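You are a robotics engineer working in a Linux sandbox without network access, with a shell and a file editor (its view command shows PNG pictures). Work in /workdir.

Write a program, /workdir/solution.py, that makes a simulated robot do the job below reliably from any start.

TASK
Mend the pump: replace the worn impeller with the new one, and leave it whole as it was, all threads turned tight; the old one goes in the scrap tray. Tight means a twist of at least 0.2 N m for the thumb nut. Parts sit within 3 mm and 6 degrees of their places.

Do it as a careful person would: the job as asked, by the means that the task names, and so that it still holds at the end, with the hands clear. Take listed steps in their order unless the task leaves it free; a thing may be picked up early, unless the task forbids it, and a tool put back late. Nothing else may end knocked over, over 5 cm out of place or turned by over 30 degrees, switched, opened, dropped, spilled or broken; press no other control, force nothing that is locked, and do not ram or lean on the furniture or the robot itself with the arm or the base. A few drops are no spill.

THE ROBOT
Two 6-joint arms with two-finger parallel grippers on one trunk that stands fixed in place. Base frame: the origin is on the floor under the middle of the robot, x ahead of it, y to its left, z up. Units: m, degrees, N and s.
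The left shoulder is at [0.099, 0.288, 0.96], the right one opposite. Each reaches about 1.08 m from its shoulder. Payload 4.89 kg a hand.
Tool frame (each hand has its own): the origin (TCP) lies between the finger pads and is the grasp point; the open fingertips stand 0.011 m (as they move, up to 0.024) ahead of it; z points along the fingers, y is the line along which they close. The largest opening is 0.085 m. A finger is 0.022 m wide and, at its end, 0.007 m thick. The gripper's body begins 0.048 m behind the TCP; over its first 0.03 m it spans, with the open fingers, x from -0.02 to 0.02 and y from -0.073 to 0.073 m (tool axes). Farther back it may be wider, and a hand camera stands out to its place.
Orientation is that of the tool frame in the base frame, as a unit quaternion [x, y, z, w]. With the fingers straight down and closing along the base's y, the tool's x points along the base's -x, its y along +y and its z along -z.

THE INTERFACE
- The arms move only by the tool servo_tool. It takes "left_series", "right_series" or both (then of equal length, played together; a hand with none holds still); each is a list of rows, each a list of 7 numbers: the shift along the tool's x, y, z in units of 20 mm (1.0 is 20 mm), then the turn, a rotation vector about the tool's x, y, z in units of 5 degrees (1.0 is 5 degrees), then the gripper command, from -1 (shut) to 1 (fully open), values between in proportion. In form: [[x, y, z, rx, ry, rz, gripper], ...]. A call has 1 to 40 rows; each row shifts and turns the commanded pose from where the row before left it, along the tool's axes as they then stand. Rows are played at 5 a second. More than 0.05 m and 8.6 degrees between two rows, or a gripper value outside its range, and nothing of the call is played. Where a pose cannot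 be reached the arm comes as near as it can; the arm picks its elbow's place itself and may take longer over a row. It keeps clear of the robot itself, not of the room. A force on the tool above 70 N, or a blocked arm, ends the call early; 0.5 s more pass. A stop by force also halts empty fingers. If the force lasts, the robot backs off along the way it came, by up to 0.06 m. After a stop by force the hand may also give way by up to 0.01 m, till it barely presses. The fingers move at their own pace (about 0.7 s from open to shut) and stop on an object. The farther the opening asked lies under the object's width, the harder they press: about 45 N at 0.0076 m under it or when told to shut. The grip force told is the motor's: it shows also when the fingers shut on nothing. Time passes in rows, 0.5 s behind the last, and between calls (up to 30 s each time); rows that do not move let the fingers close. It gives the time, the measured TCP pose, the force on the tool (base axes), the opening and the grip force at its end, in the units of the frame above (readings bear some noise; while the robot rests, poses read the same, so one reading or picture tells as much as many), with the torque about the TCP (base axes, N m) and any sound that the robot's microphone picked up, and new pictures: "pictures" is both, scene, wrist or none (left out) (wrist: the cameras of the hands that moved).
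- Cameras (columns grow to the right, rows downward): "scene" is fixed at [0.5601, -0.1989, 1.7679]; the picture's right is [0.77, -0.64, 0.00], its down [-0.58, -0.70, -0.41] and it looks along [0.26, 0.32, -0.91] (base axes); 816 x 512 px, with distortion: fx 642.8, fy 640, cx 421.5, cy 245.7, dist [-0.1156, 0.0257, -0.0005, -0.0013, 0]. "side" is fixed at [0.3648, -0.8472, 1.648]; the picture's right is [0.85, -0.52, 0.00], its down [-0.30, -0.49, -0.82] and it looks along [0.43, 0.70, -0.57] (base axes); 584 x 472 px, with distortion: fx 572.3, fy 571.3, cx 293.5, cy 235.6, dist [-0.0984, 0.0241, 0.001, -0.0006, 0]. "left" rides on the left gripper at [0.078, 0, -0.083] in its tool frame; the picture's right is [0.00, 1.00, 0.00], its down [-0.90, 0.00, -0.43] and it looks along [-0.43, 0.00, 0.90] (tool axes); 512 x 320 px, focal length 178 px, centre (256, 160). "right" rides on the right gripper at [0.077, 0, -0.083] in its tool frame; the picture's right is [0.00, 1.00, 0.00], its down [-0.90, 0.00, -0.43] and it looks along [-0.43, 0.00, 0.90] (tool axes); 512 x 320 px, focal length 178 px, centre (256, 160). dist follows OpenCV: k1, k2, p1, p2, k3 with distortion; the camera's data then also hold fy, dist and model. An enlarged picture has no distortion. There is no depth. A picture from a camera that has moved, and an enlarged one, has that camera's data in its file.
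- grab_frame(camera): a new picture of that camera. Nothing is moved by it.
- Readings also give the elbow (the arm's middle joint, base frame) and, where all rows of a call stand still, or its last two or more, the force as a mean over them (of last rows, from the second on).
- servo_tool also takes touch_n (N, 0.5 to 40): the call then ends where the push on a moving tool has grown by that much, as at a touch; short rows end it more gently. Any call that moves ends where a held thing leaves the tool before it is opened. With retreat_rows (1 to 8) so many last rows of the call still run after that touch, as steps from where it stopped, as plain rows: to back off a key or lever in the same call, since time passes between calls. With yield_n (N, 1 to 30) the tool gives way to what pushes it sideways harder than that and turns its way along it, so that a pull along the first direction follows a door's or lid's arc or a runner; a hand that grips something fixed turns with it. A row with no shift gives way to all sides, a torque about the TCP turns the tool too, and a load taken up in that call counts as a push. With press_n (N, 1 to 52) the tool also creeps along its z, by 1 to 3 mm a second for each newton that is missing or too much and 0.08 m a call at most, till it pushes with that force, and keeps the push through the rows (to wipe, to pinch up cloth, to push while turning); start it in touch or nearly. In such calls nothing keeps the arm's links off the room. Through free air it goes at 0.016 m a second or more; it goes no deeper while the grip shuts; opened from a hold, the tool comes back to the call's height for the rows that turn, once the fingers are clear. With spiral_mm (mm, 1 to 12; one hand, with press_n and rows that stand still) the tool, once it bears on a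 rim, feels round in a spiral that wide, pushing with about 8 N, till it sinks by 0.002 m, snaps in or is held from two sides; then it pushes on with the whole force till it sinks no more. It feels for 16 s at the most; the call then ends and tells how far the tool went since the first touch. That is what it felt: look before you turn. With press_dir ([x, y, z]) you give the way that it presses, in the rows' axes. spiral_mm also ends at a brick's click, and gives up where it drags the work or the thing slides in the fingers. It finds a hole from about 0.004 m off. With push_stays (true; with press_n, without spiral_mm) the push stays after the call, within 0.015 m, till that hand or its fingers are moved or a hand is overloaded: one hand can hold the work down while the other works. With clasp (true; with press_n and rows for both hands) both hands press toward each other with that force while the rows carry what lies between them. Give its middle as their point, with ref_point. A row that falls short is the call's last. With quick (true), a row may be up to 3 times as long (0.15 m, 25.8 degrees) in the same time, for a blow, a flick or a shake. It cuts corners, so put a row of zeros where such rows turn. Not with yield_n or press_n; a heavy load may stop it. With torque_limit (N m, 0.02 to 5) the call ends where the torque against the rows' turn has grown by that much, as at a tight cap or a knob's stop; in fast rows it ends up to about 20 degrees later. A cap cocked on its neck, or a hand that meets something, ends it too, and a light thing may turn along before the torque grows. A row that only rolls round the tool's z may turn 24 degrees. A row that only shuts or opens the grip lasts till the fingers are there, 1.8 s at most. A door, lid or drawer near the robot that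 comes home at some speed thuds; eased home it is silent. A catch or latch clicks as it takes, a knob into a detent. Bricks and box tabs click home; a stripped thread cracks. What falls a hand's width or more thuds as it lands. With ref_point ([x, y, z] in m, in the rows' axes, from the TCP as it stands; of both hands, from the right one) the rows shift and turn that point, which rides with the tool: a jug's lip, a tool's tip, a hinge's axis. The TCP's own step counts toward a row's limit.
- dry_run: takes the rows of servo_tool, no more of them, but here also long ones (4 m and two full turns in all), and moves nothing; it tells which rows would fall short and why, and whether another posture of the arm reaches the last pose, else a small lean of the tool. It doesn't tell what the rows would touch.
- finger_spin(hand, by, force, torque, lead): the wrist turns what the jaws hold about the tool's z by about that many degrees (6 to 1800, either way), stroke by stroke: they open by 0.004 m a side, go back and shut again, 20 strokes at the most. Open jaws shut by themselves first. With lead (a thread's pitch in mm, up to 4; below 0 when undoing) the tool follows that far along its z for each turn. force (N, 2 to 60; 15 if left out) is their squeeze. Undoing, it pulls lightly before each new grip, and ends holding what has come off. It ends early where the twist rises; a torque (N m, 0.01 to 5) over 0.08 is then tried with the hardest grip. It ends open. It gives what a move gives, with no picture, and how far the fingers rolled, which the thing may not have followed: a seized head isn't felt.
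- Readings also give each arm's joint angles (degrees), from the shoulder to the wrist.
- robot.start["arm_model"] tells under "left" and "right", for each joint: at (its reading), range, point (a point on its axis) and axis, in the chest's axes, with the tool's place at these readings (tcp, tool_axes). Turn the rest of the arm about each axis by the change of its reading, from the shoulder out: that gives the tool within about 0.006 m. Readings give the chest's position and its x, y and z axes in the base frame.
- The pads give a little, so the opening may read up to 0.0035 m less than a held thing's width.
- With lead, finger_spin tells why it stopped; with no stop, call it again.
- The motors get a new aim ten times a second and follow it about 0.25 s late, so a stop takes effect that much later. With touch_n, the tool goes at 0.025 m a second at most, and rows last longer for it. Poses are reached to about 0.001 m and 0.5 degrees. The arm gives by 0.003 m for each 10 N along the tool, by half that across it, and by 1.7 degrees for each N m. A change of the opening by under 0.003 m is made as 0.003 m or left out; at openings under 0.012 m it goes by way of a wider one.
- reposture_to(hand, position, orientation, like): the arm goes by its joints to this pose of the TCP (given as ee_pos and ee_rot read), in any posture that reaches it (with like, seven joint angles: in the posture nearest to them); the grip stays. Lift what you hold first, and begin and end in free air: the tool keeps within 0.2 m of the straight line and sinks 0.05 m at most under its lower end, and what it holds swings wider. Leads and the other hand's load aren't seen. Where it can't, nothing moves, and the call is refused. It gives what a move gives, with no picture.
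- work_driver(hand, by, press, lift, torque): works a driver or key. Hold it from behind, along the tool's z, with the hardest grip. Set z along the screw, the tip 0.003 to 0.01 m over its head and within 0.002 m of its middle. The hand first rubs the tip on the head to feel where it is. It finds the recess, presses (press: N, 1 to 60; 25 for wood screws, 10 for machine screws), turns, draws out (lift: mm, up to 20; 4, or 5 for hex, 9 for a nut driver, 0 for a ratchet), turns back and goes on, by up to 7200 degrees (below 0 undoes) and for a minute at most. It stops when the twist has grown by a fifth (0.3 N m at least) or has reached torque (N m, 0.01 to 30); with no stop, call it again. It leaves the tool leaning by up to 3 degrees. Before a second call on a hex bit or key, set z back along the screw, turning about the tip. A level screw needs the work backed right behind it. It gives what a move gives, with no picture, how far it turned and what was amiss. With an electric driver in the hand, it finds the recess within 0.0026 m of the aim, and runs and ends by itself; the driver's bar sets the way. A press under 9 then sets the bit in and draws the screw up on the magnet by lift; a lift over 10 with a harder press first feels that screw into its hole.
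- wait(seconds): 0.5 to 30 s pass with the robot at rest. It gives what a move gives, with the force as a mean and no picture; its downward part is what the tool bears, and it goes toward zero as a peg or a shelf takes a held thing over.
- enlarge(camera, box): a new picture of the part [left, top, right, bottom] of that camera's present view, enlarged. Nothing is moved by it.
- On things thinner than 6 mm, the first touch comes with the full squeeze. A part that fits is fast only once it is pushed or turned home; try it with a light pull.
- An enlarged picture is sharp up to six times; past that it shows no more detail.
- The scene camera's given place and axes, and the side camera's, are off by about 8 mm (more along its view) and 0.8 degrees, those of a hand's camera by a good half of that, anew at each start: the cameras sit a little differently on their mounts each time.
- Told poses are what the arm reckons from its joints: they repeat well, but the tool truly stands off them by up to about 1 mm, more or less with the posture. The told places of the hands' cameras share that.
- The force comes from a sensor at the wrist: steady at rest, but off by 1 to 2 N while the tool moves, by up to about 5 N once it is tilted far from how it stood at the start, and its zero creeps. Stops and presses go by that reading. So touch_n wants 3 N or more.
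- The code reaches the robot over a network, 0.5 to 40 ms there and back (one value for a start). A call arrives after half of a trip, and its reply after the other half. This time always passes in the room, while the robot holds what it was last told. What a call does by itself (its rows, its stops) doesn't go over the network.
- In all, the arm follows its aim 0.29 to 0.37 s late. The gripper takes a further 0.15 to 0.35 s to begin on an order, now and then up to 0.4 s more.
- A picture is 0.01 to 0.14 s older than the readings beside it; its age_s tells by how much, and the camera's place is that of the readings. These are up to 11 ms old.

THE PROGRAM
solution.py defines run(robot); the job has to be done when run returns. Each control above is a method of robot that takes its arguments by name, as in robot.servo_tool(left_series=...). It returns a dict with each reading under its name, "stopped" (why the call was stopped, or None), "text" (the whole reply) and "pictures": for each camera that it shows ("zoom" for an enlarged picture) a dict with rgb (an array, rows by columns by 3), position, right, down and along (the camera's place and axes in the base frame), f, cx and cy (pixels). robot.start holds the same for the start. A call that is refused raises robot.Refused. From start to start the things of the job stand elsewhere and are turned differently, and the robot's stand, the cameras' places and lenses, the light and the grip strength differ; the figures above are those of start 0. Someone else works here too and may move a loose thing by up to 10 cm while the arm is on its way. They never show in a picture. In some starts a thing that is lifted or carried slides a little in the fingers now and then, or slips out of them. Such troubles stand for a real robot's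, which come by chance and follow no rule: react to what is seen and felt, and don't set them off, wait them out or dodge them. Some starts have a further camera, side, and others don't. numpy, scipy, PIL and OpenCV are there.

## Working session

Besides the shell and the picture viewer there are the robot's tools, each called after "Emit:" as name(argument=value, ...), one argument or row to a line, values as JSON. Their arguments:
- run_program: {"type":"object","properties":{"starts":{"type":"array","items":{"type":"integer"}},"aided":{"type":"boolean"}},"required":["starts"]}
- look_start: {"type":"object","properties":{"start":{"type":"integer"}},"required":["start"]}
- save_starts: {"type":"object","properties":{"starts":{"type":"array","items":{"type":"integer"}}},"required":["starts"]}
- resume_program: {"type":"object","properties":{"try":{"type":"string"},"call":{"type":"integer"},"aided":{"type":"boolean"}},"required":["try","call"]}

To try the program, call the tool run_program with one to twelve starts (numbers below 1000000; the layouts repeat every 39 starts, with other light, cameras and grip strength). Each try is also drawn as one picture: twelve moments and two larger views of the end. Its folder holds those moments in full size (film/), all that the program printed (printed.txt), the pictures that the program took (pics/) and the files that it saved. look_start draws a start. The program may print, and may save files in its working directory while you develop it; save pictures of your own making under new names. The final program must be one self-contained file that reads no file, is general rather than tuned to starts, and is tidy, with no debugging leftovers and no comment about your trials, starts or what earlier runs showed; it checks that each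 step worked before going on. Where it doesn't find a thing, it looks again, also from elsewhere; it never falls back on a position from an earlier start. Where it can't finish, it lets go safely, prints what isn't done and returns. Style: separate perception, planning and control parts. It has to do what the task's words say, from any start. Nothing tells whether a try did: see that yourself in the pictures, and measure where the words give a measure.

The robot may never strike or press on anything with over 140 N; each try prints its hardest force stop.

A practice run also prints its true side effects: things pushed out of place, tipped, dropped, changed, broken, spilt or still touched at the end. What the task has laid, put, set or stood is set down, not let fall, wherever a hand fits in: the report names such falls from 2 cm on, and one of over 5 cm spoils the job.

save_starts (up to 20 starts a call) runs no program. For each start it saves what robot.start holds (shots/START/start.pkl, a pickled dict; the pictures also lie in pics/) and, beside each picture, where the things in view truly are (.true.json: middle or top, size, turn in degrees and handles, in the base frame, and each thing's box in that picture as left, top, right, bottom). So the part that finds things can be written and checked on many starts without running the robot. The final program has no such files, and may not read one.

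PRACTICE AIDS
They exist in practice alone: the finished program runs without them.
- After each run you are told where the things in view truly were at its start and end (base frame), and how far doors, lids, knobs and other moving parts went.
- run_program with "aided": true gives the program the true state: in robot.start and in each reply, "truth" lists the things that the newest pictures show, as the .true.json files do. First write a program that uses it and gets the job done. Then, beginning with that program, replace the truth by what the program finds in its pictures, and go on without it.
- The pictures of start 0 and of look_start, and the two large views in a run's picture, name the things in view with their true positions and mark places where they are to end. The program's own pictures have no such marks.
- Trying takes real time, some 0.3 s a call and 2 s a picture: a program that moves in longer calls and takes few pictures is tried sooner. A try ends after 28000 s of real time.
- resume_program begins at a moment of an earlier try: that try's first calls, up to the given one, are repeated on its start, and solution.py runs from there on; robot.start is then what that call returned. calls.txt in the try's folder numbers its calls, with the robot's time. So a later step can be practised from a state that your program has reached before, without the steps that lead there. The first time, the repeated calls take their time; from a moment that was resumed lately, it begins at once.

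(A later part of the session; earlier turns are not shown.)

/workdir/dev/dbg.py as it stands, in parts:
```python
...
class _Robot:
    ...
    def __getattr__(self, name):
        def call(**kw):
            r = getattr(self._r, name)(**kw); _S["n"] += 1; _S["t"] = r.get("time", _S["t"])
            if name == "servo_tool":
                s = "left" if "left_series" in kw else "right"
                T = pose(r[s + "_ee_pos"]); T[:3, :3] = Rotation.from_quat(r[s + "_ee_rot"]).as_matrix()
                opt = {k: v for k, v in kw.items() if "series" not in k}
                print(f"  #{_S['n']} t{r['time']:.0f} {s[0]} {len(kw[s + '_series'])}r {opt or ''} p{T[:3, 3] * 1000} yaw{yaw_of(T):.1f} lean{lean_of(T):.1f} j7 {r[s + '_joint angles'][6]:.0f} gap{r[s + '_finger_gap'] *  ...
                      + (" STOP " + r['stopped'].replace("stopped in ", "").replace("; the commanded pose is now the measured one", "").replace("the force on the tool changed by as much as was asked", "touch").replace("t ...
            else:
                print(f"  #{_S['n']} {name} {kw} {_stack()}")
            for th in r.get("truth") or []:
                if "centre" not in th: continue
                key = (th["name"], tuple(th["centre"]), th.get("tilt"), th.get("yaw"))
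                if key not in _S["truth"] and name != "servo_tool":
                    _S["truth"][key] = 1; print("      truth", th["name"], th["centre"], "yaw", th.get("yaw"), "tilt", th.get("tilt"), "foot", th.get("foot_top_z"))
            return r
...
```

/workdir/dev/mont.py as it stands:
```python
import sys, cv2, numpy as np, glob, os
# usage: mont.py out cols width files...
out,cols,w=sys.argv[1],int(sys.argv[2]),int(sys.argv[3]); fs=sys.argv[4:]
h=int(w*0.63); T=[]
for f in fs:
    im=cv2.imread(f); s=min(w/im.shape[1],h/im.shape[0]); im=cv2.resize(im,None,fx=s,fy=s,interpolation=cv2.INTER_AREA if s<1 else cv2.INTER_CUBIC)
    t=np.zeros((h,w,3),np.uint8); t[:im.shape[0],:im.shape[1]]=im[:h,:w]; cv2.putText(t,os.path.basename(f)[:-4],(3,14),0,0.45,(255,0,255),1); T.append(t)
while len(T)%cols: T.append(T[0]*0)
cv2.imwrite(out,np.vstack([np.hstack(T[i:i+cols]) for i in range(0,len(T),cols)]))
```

```bash
cd /workdir; cat src/e_job.py
```

```text
# ======================================================================================
# The job
# ======================================================================================

USUAL_BENCH_HEIGHT = 0.73
NO_OBSTACLES = np.zeros((0, 4))
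ATTEMPTS = 8


class Workshop:
    """Both arms and all cameras, with what is known of the things: looking, taking and putting."""

    def __init__(self, robot):
        self.arms = [Arm(robot, side) for side in ("left", "right")]
        self.fixed_cameras = [FixedCamera(robot, name) for name in ("scene", "side") if name in robot.start["pictures"]]
        self.things, self.bench, self.pump = [], None, None
        self.working = None   # the arm that is out over the bench

    # ---- moving

    def obstacles(self, but=None):
        return posts(thing for thing in self.things if thing is not but and not thing.lost)

    def surroundings(self, but):
        return np.vstack([self.obstacles(but), self.bench.strangers])

    def travel(self, arm, goal):
        """Bring the hand, and what it holds, to the goal: up, over all that is known, and down."""
        if self.working not in (None, arm):
            self.rest(self.working)
        self.working = arm
        goal = arm.reach.drawn_in(goal)
        body = hand_points(arm.gap)
        if arm.load is not None:
            body = np.vstack([body, apply(arm.hold, bulk_points(arm.load.shape))])
        way = arm.reach.way(arm.tool, goal, 0.015)
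        height = travel_height(way, body, self.obstacles(arm.load), self.pump.place[2, 3])
        corners = [raised(end, height - end[2, 3]) for end in (arm.tool, goal) if end[2, 3] < height - 3 * MM]
        for corner in corners + [goal]:
            arm.move(arm.reach.drawn_in(corner), 0.04 if arm.load is None else 0.03)

    def rest(self, arm):
        """Take the hand out of the way, and out of the fixed cameras' view of the bench."""
        goal = arm.reach.twisted(arm.reach.shoulder + [0.42, 0.1 * arm.reach.sense, 0.08], 0)
        if self.pump is None:
            arm.move(goal, 0.04)
        else:
            self.travel(arm, goal)
        self.working = None

    def viewpoint(self, arm, place, height, twist=0):
        return arm.reach.twisted(place[:3, 3] + [0, 0, height], twist)

    # ---- looking

    def survey(self):
        """Find the pump and measure it, and the cameras against it. Gives the scene camera's view."""
        for arm in self.arms:
            self.rest(arm)
        views = [camera.view() for camera in self.fixed_cameras]
        ahead = upright((0.85, 0, USUAL_BENCH_HEIGHT))
        sightings = (find(view, WHOLE_PUMP, ahead, 0.5, play=UNSURE_HEIGHT) for view in views)
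        place = next((place for place in sightings if place is not None), None)
        if place is None:
            raise Setback("the pump is not to be seen")
        self.pump = Thing("pump", WHOLE_PUMP, place)
        self.things = [self.pump]
        self.arms.sort(key=lambda arm: norm(arm.reach.shoulder[:2] - place[:2, 3]))
        self.measure_pump(self.arms[0])
        self.calibrate_helper(self.arms[1])
        for camera, view in zip(self.fixed_cameras, views):
            place = find(view, WHOLE_PUMP, self.pump.place, 0.06, 5, UNSURE_HEIGHT, count=2)
            if place is not None:
                view.frame = self.pump.place @ inv(place) @ view.frame
                camera.frame = view.frame
        return views[0]

    def sight_pump(self, arm, swing=8):
        view = arm.camera.view(WHOLE_PUMP, self.pump.place, 5 * MM)
        place = find(view, WHOLE_PUMP, self.pump.place, 0.04, swing, UNSURE_HEIGHT + [0, 0, 0, 0.7, 0.7, 0], count=2)
        if place is None:
            raise Setback(f"the {arm.side} hand's camera does not find the pump")
        return view, place

    def measure_pump(self, arm):
        """Feel the pump's height, then look at it from all round; that also shows how the camera sits."""
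        top = WHOLE_PUMP.height
        self.travel(arm, self.viewpoint(arm, self.pump.place, top + 0.08))
        place = self.sight_pump(arm, 180)[1]
        self.pump.place = upright(place[:3, 3], yaw_of(place))
        arm.set_fingers(0.0)
        on_top = self.viewpoint(arm, self.pump.place, top + finger_tip(0))
        arm.move(arm.reach.drawn_in(raised(on_top, 0.022)))
        if not arm.feel(raised(on_top, -0.025), force=4):
            raise Setback("the fingers did not touch the top of the pump")
        self.pump.place[2, 3] = arm.tool[2, 3] - finger_tip(0) - top
        self.back_off(arm)
        arm.set_fingers(0.085)
        sightings = []
        for twist, aside in ((-150, 0.03), (-75, -0.03), (0, 0.0), (75, 0.03), (150, -0.03)):
            beside = upright(self.pump.place[:3, 3], arm.reach.bearing(self.pump.place[:3, 3])) @ pose((0, aside, 0))
            arm.move(arm.reach.drawn_in(self.viewpoint(arm, beside, top + 0.055, twist)))
            sightings.append(self.sight_pump(arm))
        views, places = zip(*sightings)
        arm.camera.learn_bias(views)
        places = [arm.camera.bias @ place for place in places]
        place, arm.camera.mount, share = calibrate(views, WHOLE_PUMP, places, self.pump.place, STANDING)
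        if share < GOOD_FIT:
            raise Setback("the views of the pump do not agree")
        self.pump.place = place

    def calibrate_helper(self, arm):
        """The other hand's camera needs less exactness: one look at the measured pump does."""
        self.travel(arm, self.viewpoint(arm, self.pump.place, WHOLE_PUMP.height + 0.07, -14 * arm.reach.sense))
        view, place = self.sight_pump(arm)
        arm.camera.mount = calibrate([view], WHOLE_PUMP, [place], self.pump.place, FIXED)[1]

    def spot(self, view, thing, reach, wrong=()):
        """Search a view for a thing that stands somewhere on the bench; tells whether it is there."""
        def allowed(place):
            others = [other.place for other in self.things
                      if other is not thing and TRAY not in (other.shape, thing.shape) and not other.lost]
            return ((self.bench is None or self.bench.carries(place))
                    and all(apart(place, other) > 0.02 for other in [*others, *wrong]))

        guess = upright((*thing.place[:2, 3], self.pump.place[2, 3]), yaw_of(thing.place))
        place = find(view, thing.shape, guess, reach, play=STANDING + [0, 0, 0.004, 0, 0, 0], allowed=allowed, count=10)
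        if place is not None:
            thing.place, thing.lost = raised(place, guess[2, 3] - place[2, 3]), False
        return place is not None

    def seek(self, thing, wrong=()):
        """Find a lost thing: with the hands' cameras from several sides, and with the fixed cameras."""
        print(f"Looking for the {thing.name}.")
        last = upright((*thing.place[:2, 3], self.pump.place[2, 3]))
        stations = (((0, 0), 0), ((0, 0.12), -90), ((0, -0.12), 90), ((-0.12, 0), 160), ((0, 0.3), 0), ((0, -0.3), 0))
        for number, ((x, y), twist) in enumerate(stations):
            if number == 1 and self.working.load is None:
                self.rest(self.working)
                if any(self.spot(camera.view(), thing, 0.6, wrong) for camera in self.fixed_cameras):
                    return
            centre = last @ pose((x, y, 0))
            arm = next((arm for arm in self.arms if arm.load is not None),
                       min(self.arms, key=lambda arm: norm(arm.reach.shoulder - centre[:3, 3])))
            self.travel(arm, self.viewpoint(arm, centre, 0.21, twist))
            if self.spot(arm.camera.view(), thing, 0.35, wrong):
                return
            if thing.seat is not None and self.sight(arm, thing, thing.seat):
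                return
        raise Setback(f"the {thing.name} is not to be found")

    def sight(self, arm, thing, guess):
        """Measure a thing with the camera of the hand that hovers over it; tells whether it is there."""
        view = arm.camera.view(thing.shape, guess, 0.015)
        levels = [self.bench.height] + ([thing.seat[2, 3]] if thing.seat is not None else [])
        known_height = any(abs(guess[2, 3] - level) < MM for level in levels)
        for play in [STANDING] * known_height + [UNSURE_HEIGHT]:
            place = find(view, thing.shape, upright(guess[:3, 3], yaw_of(guess)), 0.02, play=play, count=3)
            if place is not None:
                thing.place, thing.lost = place, False
                return True
        return False

    def approach(self, thing, plan):
        """Hover over a thing until it is seen where the plan has it; gives that plan."""
        wrong = []
        for _ in range(8):
            if thing.lost:
                self.seek(thing, wrong[1:])
            arm, grip = chosen = plan()
            if arm.load is None:
                arm.set_fingers(thing.shape.width + SPARE_OPENING)
            self.travel(arm, raised(thing.place @ grip, HOVER))
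            expected = thing.place
            if not self.sight(arm, thing, expected):
                print(f"The {thing.name} is not where it was.")
                wrong.append(expected)
                thing.lost = not self.spot(arm.camera.view(), thing, 0.18, wrong)
            elif apart(thing.place, expected) < 8 * MM and abs(wrapped(yaw_of(thing.place) - yaw_of(expected))) < 10:
                return chosen
        raise Setback(f"the {thing.name} could not be pinned down")

    def check_hold(self, arm):
        """See how the held thing sits in the fingers; tells whether that could be made out."""
        hold = find_in_fingers(arm.camera.view_of_load(), arm.load.shape, arm.hold)
        if hold is not None:
            arm.hold = hold
        return hold is not None

    # ---- taking and putting

    def reach_down(self, arm, thing, grip):
        """From hovering over a thing, bring the open fingers round it."""
        goal = thing.place @ grip
        arm.settle(raised(goal, thing.shape.height - thing.shape.tip_height + 8 * MM), 0.8 * MM)
        if arm.feel(goal, 4 * MM) and arm.tool[2, 3] > goal[2, 3] + 2 * MM:
            raise Setback(f"the fingers met something on their way to the {thing.name}")

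    def grasp(self, arm, thing, grip):
        """From hovering over a thing, take hold of it, if a last look shows it between the fingers."""
        self.reach_down(arm, thing, grip)
        view = arm.camera.view(thing.shape, thing.place, 8 * MM)
        if fit(view, thing.shape, thing.place, STANDING / 5, 2 * MM)[1].share < 0.8 * GOOD_FIT:
            raise Setback(f"the {thing.name} is not between the fingers")
        arm.shut_on(thing)
        self.lift(arm, thing)

    def lift(self, arm, thing):
        arm.take_up(thing)
        if arm.feel(raised(arm.tool, 0.024), 5 * MM, 15):
            arm.release(thing.shape.width + 9 * MM)
            raise Setback(f"the {thing.name} does not come away")

    def take(self, thing, arms, tilts, goals=None):
        """Take a thing so that it can be brought to one of the goals, by way of the bench if need be."""
        def plan():
            nonlocal direct
            in_pump = thing.over_seat()
            around = NO_OBSTACLES if in_pump else self.surroundings(thing)
            chosen = plan_grasp(arms, thing, (0,) if in_pump else tilts, around, goals, worst=4)
            direct = chosen is not None
            chosen = chosen or plan_grasp(self.arms, thing, (0,) if in_pump else TILTS, around)
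            if chosen is None:
                raise Unfinished(f"the {thing.name} lies out of reach")
            return chosen

        direct = False
        for _ in range(3):
            arm, grip = self.approach(thing, plan)
            self.grasp(arm, thing, grip)
            if direct:
                return arm
            self.put_aside(arm, self.arms)
        raise Setback(f"no good grip on the {thing.name} was found")

    def bring_over(self, arm, goals, height):
        """Carry the held thing to this height over the handiest of the goals; gives that goal."""
        goal, cost = plan_release(arm.reach, arm.load.shape, arm.hold, goals, self.surroundings(arm.load))
        if cost == np.inf:
            raise Setback(f"the {arm.load.name} cannot be brought there as it is held")
        self.travel(arm, raised(goal, height) @ inv(arm.hold))
        return goal

    def set_down(self, arm, goal):
        """Lower the held thing until it stands at the goal, and let go."""
        thing = arm.load
        seen = self.check_hold(arm)
        arm.move(raised(goal, thing.place[2, 3] - goal[2, 3]) @ inv(arm.hold), 0.015)
        if not arm.feel(raised(goal, -0.015) @ inv(arm.hold), 4 * MM):
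            raise Setback(f"the {thing.name} found nothing to stand on")
        if seen and thing.place[2, 3] > goal[2, 3] + 5 * MM:
            self.bench.keep_off(goal, thing.shape.radius)
            raise Setback(f"something is in the way of the {thing.name}")
        arm.release(thing.shape.width + SPARE_OPENING)
        thing.place, thing.lost = upright((*thing.place[:2, 3], goal[2, 3]), yaw_of(thing.place)), not seen
        self.back_off(arm)

    def back_off(self, arm):
        arm.move(arm.reach.drawn_in(raised(arm.tool, 0.03)), 0.015)

    def put_aside(self, arm, arms):
        """Stand the held thing on a free place of the bench that these arms reach."""
        thing = arm.load
        spot = free_spot(self.bench, thing.shape, self.obstacles(thing), [each.reach for each in arms], thing.place)
        self.set_down(arm, self.bring_over(arm, any_yaw(spot), 0.03))

    def recover(self):
        """After a setback: get the hand clear, and stand whatever it holds on the bench."""
        arm = self.working
        if arm is None:
            return
        if arm.load is None:
            arm.set_fingers(max(arm.opening, min(arm.gap + 9 * MM, 0.085)))
        self.back_off(arm)
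        if arm.load is not None:
            self.put_aside(arm, {arm, self.arms[0]})

    def leave(self):
        """Let go safely and take the hand away."""
        self.recover()
        if self.working is not None:
            self.rest(self.working)


class Repair:
    """The steps of the job. Each checks its result, and can be begun anew after a setback."""

    def __init__(self, robot):
        self.shop = Workshop(robot)
        self.arm = None   # the arm that works at the pump
        self.nuts = [Thing("first nut", NUT), Thing("second nut", NUT)]
        self.cover, self.plate = Thing("cover", COVER), Thing("inlet plate", PLATE)
        self.worn, self.new = Thing("worn impeller", WORN_IMPELLER), Thing("new impeller", NEW_IMPELLER)
        self.tray = Thing("scrap tray", TRAY)

    def steps(self):
        def each(words, step, parts):
            return [(words.format(part.name), partial(step, part)) for part in parts]

        return [("find the pump, the new impeller and the tray", self.get_ready),
                *each("take off the {}", self.take_off, [*self.nuts, self.cover, self.plate]),
                ("put the worn impeller in the scrap tray", self.scrap),
                *each("fit the {}", self.fit_part, [self.new, self.plate, self.cover]),
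                ("start the first nut", partial(self.run_down, self.nuts[0], 5)),
                *each("screw down the {}", self.screw_down, self.nuts[::-1]),
                ("tighten both nuts", self.tighten_nuts)]

    def attempt(self, step):
        for number in range(ATTEMPTS):
            try:
                if number:
                    self.shop.recover()
                return step()
            except Setback as setback:
                print(f"Setback: {setback}.")
        raise Unfinished("there were too many setbacks")

    def get_ready(self):
        shop = self.shop
        view = shop.survey()
        self.arm, pump = shop.arms[0], shop.pump
        seats = {self.nuts[0]: (STUD_Y, NUT_Z), self.nuts[1]: (-STUD_Y, NUT_Z),
                 self.cover: (0, COVER_Z), self.plate: (0, PLATE_Z), self.worn: (0, IMPELLER_Z)}
        for part, (y, z) in seats.items():
            part.place = part.seat = pump.place @ pose((0, y * MM, z * MM))
        for thing in (self.new, self.tray):
            thing.place = pump.place
            if not shop.spot(view, thing, 0.7):
                shop.seek(thing)
        shop.bench = Bench(view, pump.place, [pump, self.new, self.tray])
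        pump.shape = PUMP_BODY
        shop.things += [*seats, self.new, self.tray]

    def reach_for_nut(self, nut):
        """Bring the open fingers round a nut on its stud; tells whether it is on its stud."""
        def plan():
            return self.arm, inv(nut.place) @ self.arm.reach.twisted(apply(nut.place @ grip_pose(NUT, 0), (0, 0, 0)), 0)

        if nut.lost:
            self.shop.seek(nut)
        if nut.over_seat():
            _, grip = self.shop.approach(nut, plan)
        if nut.over_seat():
            self.arm.set_fingers(NUT_OPENING)
            self.shop.reach_down(self.arm, nut, grip)
        return nut.over_seat()

    def unscrew(self, nut):
        """With the fingers round a nut on its stud, undo it and lift it off."""
        arm = self.arm
        for _ in range(12):
            arm.regrip_nut(nut, -MAX_TWIST)
            if arm.undo_stroke():
                nut.place = arm.tool @ inv(grip_pose(NUT, 0))
                return self.shop.lift(arm, nut)
            nut.place = raised(nut.seat, min(nut.height_over_seat() + STROKE_RISE, THREAD_LENGTH))
        raise Setback(f"the {nut.name} does not come off")

    def take_off(self, part):
        shop, arm = self.shop, self.arm
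        if part.shape is NUT and self.reach_for_nut(part):
            self.unscrew(part)
        else:
            arm = shop.take(part, shop.arms, TILTS)
        shop.put_aside(arm, {arm, self.arm})

    def in_tray(self):
        inside = apply(inv(self.tray.place), self.worn.place[:3, 3])
        return (abs(inside[:2]) < TRAY_INSIDE - 0.02).all() and abs(inside[2] - TRAY_FLOOR) < 5 * MM

    def scrap(self):
        shop, worn, tray = self.shop, self.worn, self.tray

        def goals():
            return any_yaw(tray.place[:3, 3] + [0, 0, TRAY_FLOOR])

        def plan():
            goal, cost = plan_release(arm.reach, worn.shape, arm.hold, goals(), shop.bench.strangers)
            if cost == np.inf:
                raise Setback("the tray has moved out of this hand's reach")
            return arm, inv(tray.place) @ raised(goal, 0.02) @ inv(arm.hold)

        if self.new.seat is None:
            shop.approach(worn, lambda: plan_grasp([self.arm], worn, (0,), NO_OBSTACLES))
            if not worn.over_seat():
                raise Setback("the worn impeller is not to be seen on its shaft")
            self.new.seat = worn.seat = upright(worn.seat[:3, 3], yaw_of(worn.place))
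        for thing in (worn, tray):
            if thing.lost:
                shop.seek(thing)
        if self.in_tray():
            return
        arm = shop.take(worn, shop.arms, TILTS, goals())
        shop.approach(tray, plan)
        shop.set_down(arm, shop.bring_over(arm, goals(), 0.04))
        shop.back_off(arm)
        for thing in (worn, tray):
            thing.lost = not shop.sight(arm, thing, thing.place)
        if worn.lost or tray.lost or not self.in_tray():
            raise Setback("the worn impeller is not seen in the tray")

    def insert(self, part, entry, rest=0.0):
        """Lower a part into its seat, from this height over it down to the height where it comes to rest."""
        shop, arm = self.shop, self.arm
        shop.take(part, [arm], (0,), seat_poses(part))
        goal = shop.bring_over(arm, seat_poses(part), entry + 0.012)
        for _ in range(3):
            if not shop.check_hold(arm) or lean_of(arm.hold) > 8:
                raise Setback(f"the {part.name} does not sit in the fingers as it should")
            arm.settle(raised(goal, entry + 4 * MM) @ inv(arm.hold))
            arm.feel(raised(goal, rest - 4 * MM) @ inv(arm.hold))
            if part.place[2, 3] > goal[2, 3] + rest + 2.5 * MM:
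                arm.wriggle()
            if part.place[2, 3] < goal[2, 3] + rest + 2.5 * MM:
                arm.release(NUT_OPENING if part.shape is NUT else part.shape.width + SPARE_OPENING)
                part.place = raised(goal, rest)
                return
            arm.move(raised(arm.tool, goal[2, 3] + entry + 0.012 - part.place[2, 3]), 0.01)
        raise Setback(f"the {part.name} does not go into its place")

    def check_seated(self, part):
        shop, arm, expected = self.shop, self.arm, part.place
        shop.back_off(arm)
        shop.travel(arm, shop.viewpoint(arm, expected, grip_pose(part.shape, 0)[2, 3] + HOVER))
        view = arm.camera.view(part.shape, expected, 0.01)
        place = find(view, part.shape, expected, 5 * MM, play=LOOSE, count=2)
        if place is None:
            part.lost = True
            raise Setback(f"the {part.name} is not seen in its place")
        if part.shape is NUT:
            place = fit(view, NUT, expected, ON_STUD, 3 * MM)[0]
        turn = wrapped(yaw_of(place) - yaw_of(expected), part.shape.period or 360)
        if norm(place[:3, 3] - expected[:3, 3]) > 2.7 * MM or max(lean_of(place), abs(turn)) > 5:
            part.place = place
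            raise Setback(f"the {part.name} does not sit right")

    def fit_part(self, part):
        self.insert(part, {NEW_IMPELLER: 21 * MM, PLATE: 11 * MM, COVER: 20 * MM}[part.shape])
        self.check_seated(part)

    def run_down(self, nut, strokes):
        """Set a nut on its stud if need be and turn it down by so many strokes at most; tells whether it is snug."""
        arm, snug = self.arm, False
        if not self.reach_for_nut(nut):
            self.insert(nut, (STUD_TOP - NUT_Z) * MM, THREAD_LENGTH)
        while strokes and not snug:
            arm.regrip_nut(nut, MAX_TWIST)
            snug, strokes = arm.tighten_stroke(), strokes - 1
            nut.place = raised(nut.seat, 0 if snug else max(nut.height_over_seat() - STROKE_RISE, 0))
        arm.set_fingers(NUT_OPENING)
        return snug

    def screw_down(self, nut):
        if not self.run_down(nut, 10):
            raise Setback(f"the {nut.name} does not get snug")
        self.check_seated(nut)

    def tighten(self, nut):
        """Tighten a nut until it holds; tells whether it held from the first."""
        if not self.reach_for_nut(nut):
            raise Setback(f"the {nut.name} is not on its stud")
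        for grips in range(6):
            self.arm.regrip_nut(nut, 90)
            if self.arm.tighten():
                self.arm.set_fingers(NUT_OPENING)
                nut.place = nut.seat
                self.check_seated(nut)
                return grips == 0
        raise Setback(f"the {nut.name} does not get tight")

    def tighten_nuts(self):
        """Go from nut to nut until tightening the one has left the other tight."""
        self.tighten(self.nuts[0])
        if not any(self.tighten(nut) for nut in self.nuts[::-1] * 3):
            raise Setback("the nuts keep giving way")


def run(robot):
    repair = Repair(robot)
    steps = repair.steps()
    try:
        while steps:
            repair.attempt(steps[0][1])
            print(f"Done: {steps.pop(0)[0]}.")
    except (Unfinished, robot.Refused) as reason:
        print(f"Giving up, as {reason}. Not done: {'; '.join(name for name, _ in steps)}.")
    try:
        repair.attempt(repair.shop.leave)
    except (Unfinished, robot.Refused) as reason:
        print(f"The hand could not be taken away, as {reason}.")
```

```bash
cd /workdir; sed -i 's/if l.strip() and not l.startswith(("left_"/if l.strip() and "joints allow" not in l and not l.startswith(("left_"/' dev/dbg.py; sed 's/ \*\* \(left\|right\) joints allow[^*]*//g' runs/011_start14/printed.txt | grep -v "      miss" | cut -c1-260 | grep -n "" | sed -n '1,400p' | grep -v "^[0-9]*:  #" | head -150
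```

```text
2:      truth new impeller [0.797, -0.003, 0.739] yaw -95.0 tilt 0 foot [0.725, 0.753]
3:      truth pump cover [0.829, 0.16, 0.821] yaw -90.0 tilt 0 foot [0.796, 0.846]
4:      truth thumb nut [0.835, 0.22, 0.809] yaw -90.0 tilt 0 foot [0.801, 0.818]
5:      truth thumb nut [0.835, 0.1, 0.809] yaw -90.0 tilt 0 foot [0.801, 0.818]
11:    find WHOLE_PUMP guess [850.   0. 730.   0.   0.   0.] -> [838.9 152.  726.3   0.    0.   -1.1] share 0.80 (1.8s)
14:      truth leaflet [1.077, -0.041, 0.858] yaw -74.0 tilt 0 foot [0.725, 0.99]
15:    find WHOLE_PUMP guess [838.9 152.  726.3   0.    0.   -1.1] -> [836.  154.5 724.7  -0.2  -0.4  -0.3] share 0.87 (1.8s)
23:    find WHOLE_PUMP guess [836.  154.5 725.4   0.    0.   -0.3] -> [831.3 162.6 725.   -0.1   0.3  -0.3] share 0.81 (0.2s)
26:      truth scrap tray [0.855, -0.28, 0.737] yaw -90.0 tilt 0 foot [0.725, 0.75]
27:    find WHOLE_PUMP guess [836.  154.5 725.4   0.    0.   -0.3] -> [830.5 157.3 724.1  -0.4   0.1  -0.4] share 0.83 (0.2s)
30:    find WHOLE_PUMP guess [836.  154.5 725.4   0.    0.   -0.3] -> [835.9 154.4 724.7  -0.3  -0.4  -0.3] share 0.83 (0.2s)
33:    find WHOLE_PUMP guess [836.  154.5 725.4   0.    0.   -0.3] -> [839.7 159.1 724.7   0.3  -0.3  -0.4] share 0.86 (0.2s)
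36:    find WHOLE_PUMP guess [836.  154.5 725.4   0.    0.   -0.3] -> [837.  164.1 725.    0.3   0.2  -0.3] share 0.80 (0.2s)
37:    calibrate [835.2 160.  725.4  -0.   -0.   -0.1] mount [ 3.63  0.66 -0.99  0.44  0.23 -0.11] share 0.82
41:      truth inlet plate [0.835, 0.16, 0.799] yaw -90.0 tilt 0 foot [0.787, 0.812]
42:    find WHOLE_PUMP guess [835.2 160.  725.4  -0.   -0.   -0.1] -> [834.  161.6 725.6   0.3  -0.2  -0.4] share 0.82 (0.2s)
43:    calibrate [835.2 160.  725.4  -0.   -0.   -0.1] mount [-1.85  1.46 -0.08  0.33 -0.05 -0.26] share 0.83
44:    find WHOLE_PUMP guess [835.2 160.  725.4  -0.   -0.   -0.1] -> [838.8 152.1 726.2  -0.   -0.   -1.1] share 0.80 (0.2s)
45:    find WHOLE_PUMP guess [835.2 160.  725.4  -0.   -0.   -0.1] -> None share 0.00 (0.2s)
46:    find NEW_IMPELLER guess [835.2 160.  725.4   0.    0.   -0.1] -> [796.5  -4.  725.8   0.   -0.   -5.1] share 0.84 (4.0s)
47:    find TRAY guess [835.2 160.  725.4   0.    0.   -0.1] -> [ 862.9 -280.9  725.8    0.     0.   -89.9] share 0.68 (1.3s)
48:Done: find the pump, the new impeller and the tray.
53:    find NUT guess [835.4 220.  801.4   0.    0.   -0.1] -> [835.2 220.2 801.4   0.   -0.   -0.1] share 0.83 (0.1s)
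95:      truth pump cover [0.828, 0.16, 0.821] yaw -90.0 tilt 0 foot [0.796, 0.846]
96:      truth thumb nut [0.695, 0.28, 0.763] yaw -61.0 tilt 0 foot [0.754, 0.771]
97:    held NUT at [-0.   0.  29.3] change [-0.1  0.   1.6 -0.   0.4  0. ] share 0.98 (2.3s)
102:Done: take off the first nut.
106:      truth thumb nut [0.695, 0.28, 0.733] yaw -60.0 tilt 0 foot [0.725, 0.742]
107:    find NUT guess [835.1 100.  801.4   0.    0.   -0.1] -> [835.5 100.1 801.4  -0.    0.   -0.1] share 0.83 (0.1s)
149:      truth pump cover [0.828, 0.159, 0.821] yaw -90.0 tilt 0 foot [0.796, 0.846]
150:      truth thumb nut [0.684, 0.2, 0.763] yaw -69.0 tilt 0 foot [0.754, 0.771]
151:    held NUT at [ 0.   0.  29.3] change [ 0.2 -0.   1.4 -0.   0.3  0. ] share 1.00 (2.2s)
156:Done: take off the second nut.
161:      truth thumb nut [0.686, 0.2, 0.733] yaw -69.0 tilt 0 foot [0.725, 0.742]
162:    find COVER guess [835.2 160.  796.4   0.    0.   -0.1] -> [835.1 159.3 796.5  -0.    0.    0.1] share 0.64 (1.4s)
166:    grasp COVER [0.3 0.1 0.  0.  0.  0.4] share 0.60
173:      truth pump cover [0.749, 0.397, 0.777] yaw -67.0 tilt 2 foot [0.75, 0.805]
174:    held COVER at [ 0.6  0.  51.1] change None share 0.00 (3.6s)
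179:Done: take off the cover.
184:      truth pump cover [0.749, 0.397, 0.75] yaw -66.0 tilt 0 foot [0.725, 0.775]
185:      truth worn impeller [0.835, 0.16, 0.791] yaw -90.0 tilt 0 foot [0.777, 0.805]
186:    find PLATE guess [835.2 160.  787.4   0.    0.   -0.1] -> [835.5 159.9 787.5  -0.   -0.   -0.1] share 0.76 (0.1s)
191:    grasp PLATE [ 0.4 -0.2  0.  -0.  -0.  -0. ] share 0.74
197:Setback: the left hand did not get where it should (out of reach).
199:Setback: the left hand did not get where it should (out of reach).
202:Setback: the left hand did not get where it should (out of reach).
204:Setback: the left hand did not get where it should (out of reach).
207:Setback: the left hand did not get where it should (out of reach).
209:Setback: the left hand did not get where it should (out of reach).
212:Setback: the left hand did not get where it should (out of reach).
214:Setback: the left hand did not get where it should (out of reach).
215:Giving up, as there were too many setbacks. Not done: take off the inlet plate; put the worn impeller in the scrap tray; fit the new impeller; fit the inlet plate; fit the cover; start the first nut; screw down the second nut; screw down the first nut; tighten
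218:Setback: the left hand did not get where it should (out of reach).
220:Setback: the left hand did not get where it should (out of reach).
223:Setback: the left hand did not get where it should (out of reach).
225:Setback: the left hand did not get where it should (out of reach).
229:      truth inlet plate [0.728, 0.382, 0.777] yaw -50.0 tilt 20 foot [0.748, 0.805]
230:      truth pump cover [0.764, 0.406, 0.75] yaw -65.0 tilt 0 foot [0.725, 0.775]
231:    held PLATE at [ 0.7  0.  35.4] change [ -5.4   0.1  -0.5  -0.2 -18.1   0. ] share 0.79 (3.3s)
234:Setback: something is in the way of the inlet plate.
238:      truth inlet plate [0.695, 0.509, 0.763] yaw -47.0 tilt 15 foot [0.738, 0.789]
239:      truth pump cover [0.766, 0.406, 0.75] yaw -63.0 tilt 0 foot [0.725, 0.775]
240:    held PLATE at [-4.8  0.1 34.9] change [ -4.3  -0.    0.9   0.  -15.1  -0. ] share 0.97 (3.2s)
248:sim 356.1 real 611 calls 184
```

```bash
cd /workdir; ls runs/011_start14 | head -150; cat dev/t_common.py
```

```text
calls.txt
film
film.png
o006_001_WHOLE_PUMP.jpg
o008_002_WHOLE_PUMP.jpg
o015_003_WHOLE_PUMP.jpg
o017_004_WHOLE_PUMP.jpg
o019_005_WHOLE_PUMP.jpg
o021_006_WHOLE_PUMP.jpg
o023_007_WHOLE_PUMP.jpg
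o026_008_WHOLE_PUMP.jpg
o026_009_WHOLE_PUMP.jpg
o026_010_WHOLE_PUMP.jpg
o026_011_NEW_IMPELLER.jpg
o026_012_TRAY.jpg
o030_013_NUT.jpg
o071_014_heldNUT.jpg
o078_015_NUT.jpg
o119_016_heldNUT.jpg
o127_017_COVER.jpg
o130_018_graspCOVER.jpg
o136_019_heldCOVER.jpg
o144_020_PLATE.jpg
o148_021_graspPLATE.jpg
o172_022_heldPLATE.jpg
o177_023_heldPLATE.jpg
pics
printed.txt
solution.py
v006_001_find_WHOLE_PUMP.pkl
v008_002_find_WHOLE_PUMP.pkl
v015_003_find_WHOLE_PUMP.pkl
v017_004_find_WHOLE_PUMP.pkl
v019_005_find_WHOLE_PUMP.pkl
v021_006_find_WHOLE_PUMP.pkl
v023_007_find_WHOLE_PUMP.pkl
v026_008_find_WHOLE_PUMP.pkl
v026_009_find_WHOLE_PUMP.pkl
v026_010_find_WHOLE_PUMP.pkl
v026_011_find_NEW_IMPELLER.pkl
v026_012_find_TRAY.pkl
v030_013_find_NUT.pkl
v071_014_held_NUT.pkl
v078_015_find_NUT.pkl
v119_016_held_NUT.pkl
v127_017_find_COVER.pkl
v130_018_grasp_COVER.pkl
v136_019_held_COVER.pkl
v144_020_find_PLATE.pkl
v148_021_grasp_PLATE.pkl
v172_022_held_PLATE.pkl
v177_023_held_PLATE.pkl
import pickle,json,time,glob,sys,os
src=''.join(open(f).read() for f in sorted(glob.glob('/workdir/src/[a-z]_*.py')))
exec(compile(src,'src','exec'))
np.set_printoptions(precision=2,suppress=True,linewidth=200)
def overlay(view,items,k=2.0,crop=None,txt=''):
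    im=cv2.resize(np.clip(view.image,0,255).astype('u1')[:,:,::-1],None,fx=k,fy=k,interpolation=cv2.INTER_CUBIC)
    for shape,place in items:
        if place is None: continue
        w=apply(place,shape.points); seen=view.sees(w)&~hidden_by_solids(shape.solids,shape.points,apply(inv(place),view.frame[:3,3]))
        for (u,v),s in zip((view.project(w)+.5)*k-.5,seen):
            if abs(u)<1e4 and abs(v)<1e4: cv2.circle(im,(int(u*16),int(v*16)),14,(0,255,0) if s else (255,0,255),-1,cv2.LINE_AA,4)
    if crop is not None:
        u,v=(view.project(crop[0])*k).astype(int); h=crop[1]; im=np.pad(im,((h,h),(h,h),(0,0)))[v:v+2*h,u:u+2*h].copy()
    cv2.putText(im,txt,(3,16),0,0.55,(255,255,0),2)
    return im
def sheet(T,cols,out='/workdir/dev/m.png'):
    T=list(T)
    while len(T)%cols: T.append(T[0]*0)
    cv2.imwrite(out,np.vstack([np.hstack(T[i:i+cols]) for i in range(0,len(T),cols)]))
def truth(s,cam='scene'):
    j=json.load(open(f'/workdir/shots/{s}/pics/000_{cam}.true.json')); L=j if isinstance(j,list) else j['things']
    return {t['name']:t for t in L}
def show(p): return None if p is None else np.r_[p[:3,3]*1000,turn_of(p)]
```

```bash
cd /workdir; sed 's/ \*\* \(left\|right\) joints allow[^*]*//g' runs/011_start14/printed.txt | cut -c1-330 | sed -n '160,248p'
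```

```text
      miss [-0.5  0.   1. ] [-0.  -0.1  0.2]
  #98 t206 l 1r  p[834.6 100.  834.7] yaw178.9 lean0.1 j7 -168 gap27.0 F[ 0.  -0.1  0.3] Tz0.000 take_off>unscrew>regrip_nut>shut_on>set_fingers
  #99 t210 l 17r  p[834.8 100.2 835.7] yaw154.9 lean0.1 j7 168 gap27.0 F[-0.3 -0.8 -7.9] Tz0.000 take_off>unscrew>undo_stroke
  #100 t211 l 1r  p[834.8 100.2 835.7] yaw154.9 lean0.1 j7 168 gap27.0 F[-1.1 -0.1 -3.6] Tz0.000 take_off>unscrew>undo_stroke
  #101 t213 l 1r  p[834.8 100.2 835.8] yaw154.9 lean0.1 j7 168 gap35.7 F[ 0.2 -0.2 -0.1] Tz0.000 take_off>unscrew>regrip_nut>set_fingers
  #102 t216 l 16r  p[835.4 100.2 835.7] yaw178.5 lean0.1 j7 -168 gap35.7 F[-0.4 -0.3 -0.3] Tz0.000 take_off>unscrew>regrip_nut
      miss [0.3 0.2 1.3] [-0.  -0.1 -0.3]
  #103 t218 l 1r  p[835.4 100.1 835.8] yaw178.5 lean0.1 j7 -168 gap26.2 F[-0.3 -0.4  0.3] Tz-0.010 take_off>unscrew>regrip_nut>shut_on>set_fingers
  #104 t222 l 17r  p[835.4 100.  836.7] yaw154.6 lean0.2 j7 168 gap26.2 F[ 0.1  0.  -7.5] Tz0.000 take_off>unscrew>undo_stroke
  #105 t223 l 1r  p[835.4 100.  836.7] yaw154.5 lean0.2 j7 168 gap26.2 F[-1.1  0.1 -1.6] Tz-0.010 take_off>unscrew>undo_stroke
  #106 t224 l 1r  p[835.4  99.9 836.8] yaw154.5 lean0.3 j7 168 gap35.3 F[-0.1 -0.3  0. ] Tz0.010 take_off>unscrew>regrip_nut>set_fingers
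  #107 t227 l 15r  p[834.8  99.7 836.3] yaw178.9 lean0.1 j7 -168 gap35.3 F[-0.5 -0.2  0.1] Tz0.010 take_off>unscrew>regrip_nut
      miss [-0.3 -0.3  0.9] [-0.  -0.1  0.1]
  #108 t229 l 1r  p[834.8  99.9 836.4] yaw178.9 lean0.2 j7 -168 gap25.8 F[-0.2 -0.2  0.2] Tz0.000 take_off>unscrew>regrip_nut>shut_on>set_fingers
  #109 t233 l 17r  p[835.1 100.2 837.5] yaw155.0 lean0.2 j7 168 gap25.8 F[-0.2 -0.1 -8.1] Tz-0.010 take_off>unscrew>undo_stroke
  #110 t233 l 1r  p[835.1 100.2 837.5] yaw155.0 lean0.2 j7 168 gap25.8 F[-1.   0.  -4.4] Tz0.000 take_off>unscrew>undo_stroke
  #111 t235 l 1r  p[835.1 100.2 837.5] yaw155.0 lean0.2 j7 168 gap35.3 F[ 0.3 -0.3 -0.4] Tz0.010 take_off>unscrew>regrip_nut>set_fingers
  #112 t239 l 16r  p[835.1  99.9 837.6] yaw178.7 lean0.0 j7 -168 gap35.3 F[ 0.1 -0.4  0. ] Tz0.010 take_off>unscrew>regrip_nut
      miss [ 0.  -0.1  1.3] [-0. -0. -0.]
  #113 t240 l 1r  p[835.1 100.1 837.7] yaw178.7 lean0.1 j7 -168 gap27.0 F[0.  0.5 0.2] Tz0.010 take_off>unscrew>regrip_nut>shut_on>set_fingers
  #114 t244 l 17r  p[835.1  99.7 841.4] yaw154.7 lean0.3 j7 168 gap27.0 F[-0.1  0.  -0.6] Tz0.000 take_off>unscrew>undo_stroke
  #115 t246 l 5r {'touch_n': 15} p[835.2  99.7 866.7] yaw154.6 lean0.3 j7 168 gap27.0 F[-0.1 -0.1 -0.8] Tz-0.020 take_off>unscrew>lift>feel
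  #116 t247 l 2r  p[835.2  99.8 889.3] yaw154.6 lean0.3 j7 168 gap27.0 F[-0.1 -0.5 -0.9] Tz-0.010 take_off>put_aside>bring_over>travel>move
      miss [0.  0.1 0.6] [ 0. -0. -0.]
  #117 t252 l 23r  p[685.1 199.9 890.2] yaw-14.8 lean0.1 j7 -7 gap26.2 F[ 0.5 -0.4 -0.4] Tz0.000 take_off>put_aside>bring_over>travel>move
      miss [-0.1 -0.1  1.5] [ 0.1 -0.   0.2]
  #118 t254 l 5r  p[684.8 199.5 785.2] yaw-14.8 lean0.1 j7 -7 gap26.2 F[-0.1 -0.1 -0.7] Tz0.010 take_off>put_aside>bring_over>travel>move
      miss [-0.4 -0.5  0.5] [ 0.1 -0.   0.2]
  #119 enlarge {'camera': 'left', 'box': [196, 165, 303, 232]} take_off>put_aside>set_down>check_hold>view_of_load>view
      truth pump cover [0.828, 0.159, 0.821] yaw -90.0 tilt 0 foot [0.796, 0.846]
      truth thumb nut [0.684, 0.2, 0.763] yaw -69.0 tilt 0 foot [0.754, 0.771]
    held NUT at [ 0.   0.  29.3] change [ 0.2 -0.   1.4 -0.   0.3  0. ] share 1.00 (2.2s)
  #120 t257 l 2r  p[685.9 199.9 787.2] yaw-14.7 lean0.1 j7 -7 gap26.2 F[-0.2 -0.4 -0.3] Tz0.010 take_off>put_aside>set_down>move
      miss [ 0.7 -0.1  0.6] [0.2 0.3 0.3]
  #121 t260 l 12r {'touch_n': 5.0} p[686.2 199.8 755.7] yaw-15.3 lean0.1 j7 -8 gap26.2 F[ 0.2 -0.5  1.1] Tz0.010 take_off>put_aside>set_down>feel STOP row 11 (left hand): touch; the commanded pose now lies on the row's line, as far along as the tool got
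  #122 t261 l 1r  p[686.1 199.8 755.7] yaw-15.3 lean0.1 j7 -8 gap42.6 F[ 0.  -0.4  0.5] Tz0.010 take_off>put_aside>set_down>release>set_fingers
  #123 t263 l 3r  p[684.8 199.6 785.8] yaw-15.3 lean0.1 j7 -8 gap42.6 F[-0.1 -0.2 -0.2] Tz0.000 take_off>put_aside>set_down>back_off>move
      miss [-1.3 -0.2  0.1] [-0.  0.  0.]
Done: take off the second nut.
  #124 t264 l 1r  p[684.8 199.6 785.8] yaw-15.3 lean0.1 j7 -8 gap58.5 F[ 0.  -0.3  0. ] Tz0.000 take_off>take>approach>set_fingers
  #125 t265 l 4r  p[683.4 200.4 883.9] yaw-15.3 lean0.3 j7 -8 gap58.5 F[ 0.1 -0.5 -0.1] Tz0.000 take_off>take>approach>travel>move
      miss [-1.4  0.8 -0. ] [-0.2 -0.3 -0. ]
  #126 t267 l 5r  p[834.3 160.6 907.7] yaw0.1 lean0.4 j7 9 gap58.5 F[-0.1 -0.4  0. ] Tz0.000 take_off>take>approach>travel>move
      miss [-0.9  0.6  0.5] [ 0.1 -0.3  0.3]
  #127 enlarge {'camera': 'left', 'box': [151, 98, 351, 223]} take_off>take>approach>sight>view
      truth thumb nut [0.686, 0.2, 0.733] yaw -69.0 tilt 0 foot [0.725, 0.742]
    find COVER guess [835.2 160.  796.4   0.    0.   -0.1] -> [835.1 159.3 796.5  -0.    0.    0.1] share 0.64 (1.4s)
  #128 t270 l 4r  p[835.6 159.8 877.4] yaw0.1 lean0.2 j7 9 gap58.5 F[-0.3  0.   0.3] Tz0.010 take_off>take>grasp>reach_down>settle>move
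      miss [0.5 0.5 0.3] [-0.1  0.1 -0. ]
  #129 t272 l 8r {'touch_n': 5.0} p[835.8 159.7 847.6] yaw0.1 lean0.2 j7 9 gap58.5 F[-0.3 -0.3  0.4] Tz0.010 take_off>take>grasp>reach_down>feel
  #130 enlarge {'camera': 'left', 'box': [127, 119, 373, 273]} take_off>take>grasp>view
    grasp COVER [0.3 0.1 0.  0.  0.  0.4] share 0.60
  #131 t274 l 1r  p[835.8 159.7 847.6] yaw0.0 lean0.2 j7 9 gap42.2 F[-0.3 -0.1  0.6] Tz0.010 take_off>take>grasp>shut_on>set_fingers
  #132 t276 l 5r {'touch_n': 15} p[835.3 160.6 871.8] yaw0.0 lean0.2 j7 9 gap42.2 F[-0.1 -0.3 -1.3] Tz-0.010 take_off>take>grasp>lift>feel
  #133 t277 l 2r  p[835.1 161.3 885.5] yaw0.0 lean0.2 j7 9 gap42.2 F[ 0.  -0.3 -1.2] Tz-0.020 take_off>put_aside>bring_over>travel>move
      miss [-0.2  0.7  0.5] [ 0.  0. -0.]
  #134 t280 l 10r  p[755.7 401.1 884.5] yaw14.8 lean0.2 j7 5 gap41.4 F[-0.3 -0.6 -0.7] Tz-0.010 take_off>put_aside>bring_over>travel>move
      miss [-0.1  0.8 -0.5] [ 0.2  0.  -0. ]
  #135 t281 l 4r  p[755.8 400.1 806.6] yaw14.8 lean0.5 j7 5 gap41.4 F[ 0.   0.  -0.2] Tz0.010 take_off>put_aside>bring_over>travel>move
      miss [-0.  -0.2  0.1] [-0.3 -0.1 -0. ]
  #136 enlarge {'camera': 'left', 'box': [124, 117, 377, 275]} take_off>put_aside>set_down>check_hold>view_of_load>view
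      truth pump cover [0.749, 0.397, 0.777] yaw -67.0 tilt 2 foot [0.75, 0.805]
    held COVER at [ 0.6  0.  51.1] change None share 0.00 (3.6s)
  #137 t286 l 2r  p[755.9 400.2 806.6] yaw14.8 lean0.5 j7 5 gap41.4 F[-0.3  0.1 -0.2] Tz0.010 take_off>put_aside>set_down>move
      miss [ 0.1 -0.1 -0. ] [-0.3 -0.1 -0. ]
  #138 t288 l 12r {'touch_n': 5.0} p[756.2 399.8 780. ] yaw14.8 lean0.2 j7 5 gap41.4 F[-0.4 -0.4 -0.3] Tz0.010 take_off>put_aside>set_down>feel STOP row 10 (left hand): touch; the commanded pose now lies on the row's line, as far along as the tool got
  #139 t289 l 1r  p[756.2 399.7 780.1] yaw14.8 lean0.2 j7 5 gap58.1 F[-0.5 -0.5  0. ] Tz0.010 take_off>put_aside>set_down>release>set_fingers
  #140 t291 l 4r  p[755.6 399.8 810.4] yaw14.8 lean0.2 j7 5 gap58.1 F[-0.2 -0.8 -0.3] Tz-0.010 take_off>put_aside>set_down>back_off>move
      miss [-0.6  0.1  0.3] [0. 0. 0.]
Done: take off the cover.
  #141 t292 l 1r  p[755.6 399.8 810.4] yaw14.8 lean0.2 j7 5 gap46.0 F[-0.5 -0.9 -0.3] Tz-0.010 take_off>take>approach>set_fingers
  #142 t294 l 3r  p[755.8 399.7 856.2] yaw14.8 lean0.2 j7 5 gap46.0 F[ 0.1  0.  -0.2] Tz-0.010 take_off>take>approach>travel>move
      miss [ 0.2 -0.1  0.1] [ 0.  0. -0.]
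  #143 t296 l 8r  p[834.8 160.2 883.2] yaw-14.9 lean0.2 j7 -6 gap46.0 F[-0.3 -0.3 -0.2] Tz-0.010 take_off>take>approach>travel>move
      miss [-0.4  0.2  0.6] [-0.1  0.1  0.2]
  #144 enlarge {'camera': 'left', 'box': [175, 106, 328, 202]} take_off>take>approach>sight>view
      truth pump cover [0.749, 0.397, 0.75] yaw -66.0 tilt 0 foot [0.725, 0.775]
      truth worn impeller [0.835, 0.16, 0.791] yaw -90.0 tilt 0 foot [0.777, 0.805]
    find PLATE guess [835.2 160.  787.4   0.    0.   -0.1] -> [835.5 159.9 787.5  -0.   -0.   -0.1] share 0.76 (0.1s)
  #145 t298 l 4r  p[835.6 160.9 844.4] yaw-14.9 lean0.2 j7 -6 gap46.0 F[-0.1 -0.4  0.5] Tz0.010 take_off>take>grasp>reach_down>settle>move
      miss [0.1 1.  0.5] [-0.1  0.1  0.2]
  #146 t298 l 2r  p[835.4 159.7 844.2] yaw-15.3 lean0.3 j7 -6 gap46.0 F[-0.1 -0.5  0.2] Tz0.000 take_off>take>grasp>reach_down>settle>move
      miss [-0.1 -0.2  0.3] [ 0.1 -0.2 -0.2]
  #147 t300 l 6r {'touch_n': 5.0} p[836.1 159.9 822.6] yaw-15.3 lean0.2 j7 -6 gap46.0 F[-0.1  0.2  0.9] Tz0.010 take_off>take>grasp>reach_down>feel
  #148 enlarge {'camera': 'left', 'box': [161, 128, 338, 238]} take_off>take>grasp>view
    grasp PLATE [ 0.4 -0.2  0.  -0.  -0.  -0. ] share 0.74
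  #149 t302 l 1r  p[836.1 159.9 822.9] yaw-15.3 lean0.2 j7 -6 gap30.8 F[ 0.1 -0.2  1. ] Tz0.010 take_off>take>grasp>shut_on>set_fingers
  #150 t304 l 5r {'touch_n': 15} p[836.8 160.2 846.4] yaw-15.3 lean0.2 j7 -6 gap30.8 F[-0.6 -0.5 -0.5] Tz0.000 take_off>take>grasp>lift>feel
  #151 t305 l 2r  p[836.9 160.1 868.8] yaw-15.3 lean0.2 j7 -6 gap30.8 F[-0.1 -0.2 -0.8] Tz-0.010 take_off>put_aside>bring_over>travel>move
```

```bash
cd /workdir; python3 dev/mont.py dev/m.png 2 800 runs/011_start14/o130*.jpg runs/011_start14/o136*.jpg runs/011_start14/o172*.jpg runs/011_start14/o177*.jpg
```

```text
(no output)
```

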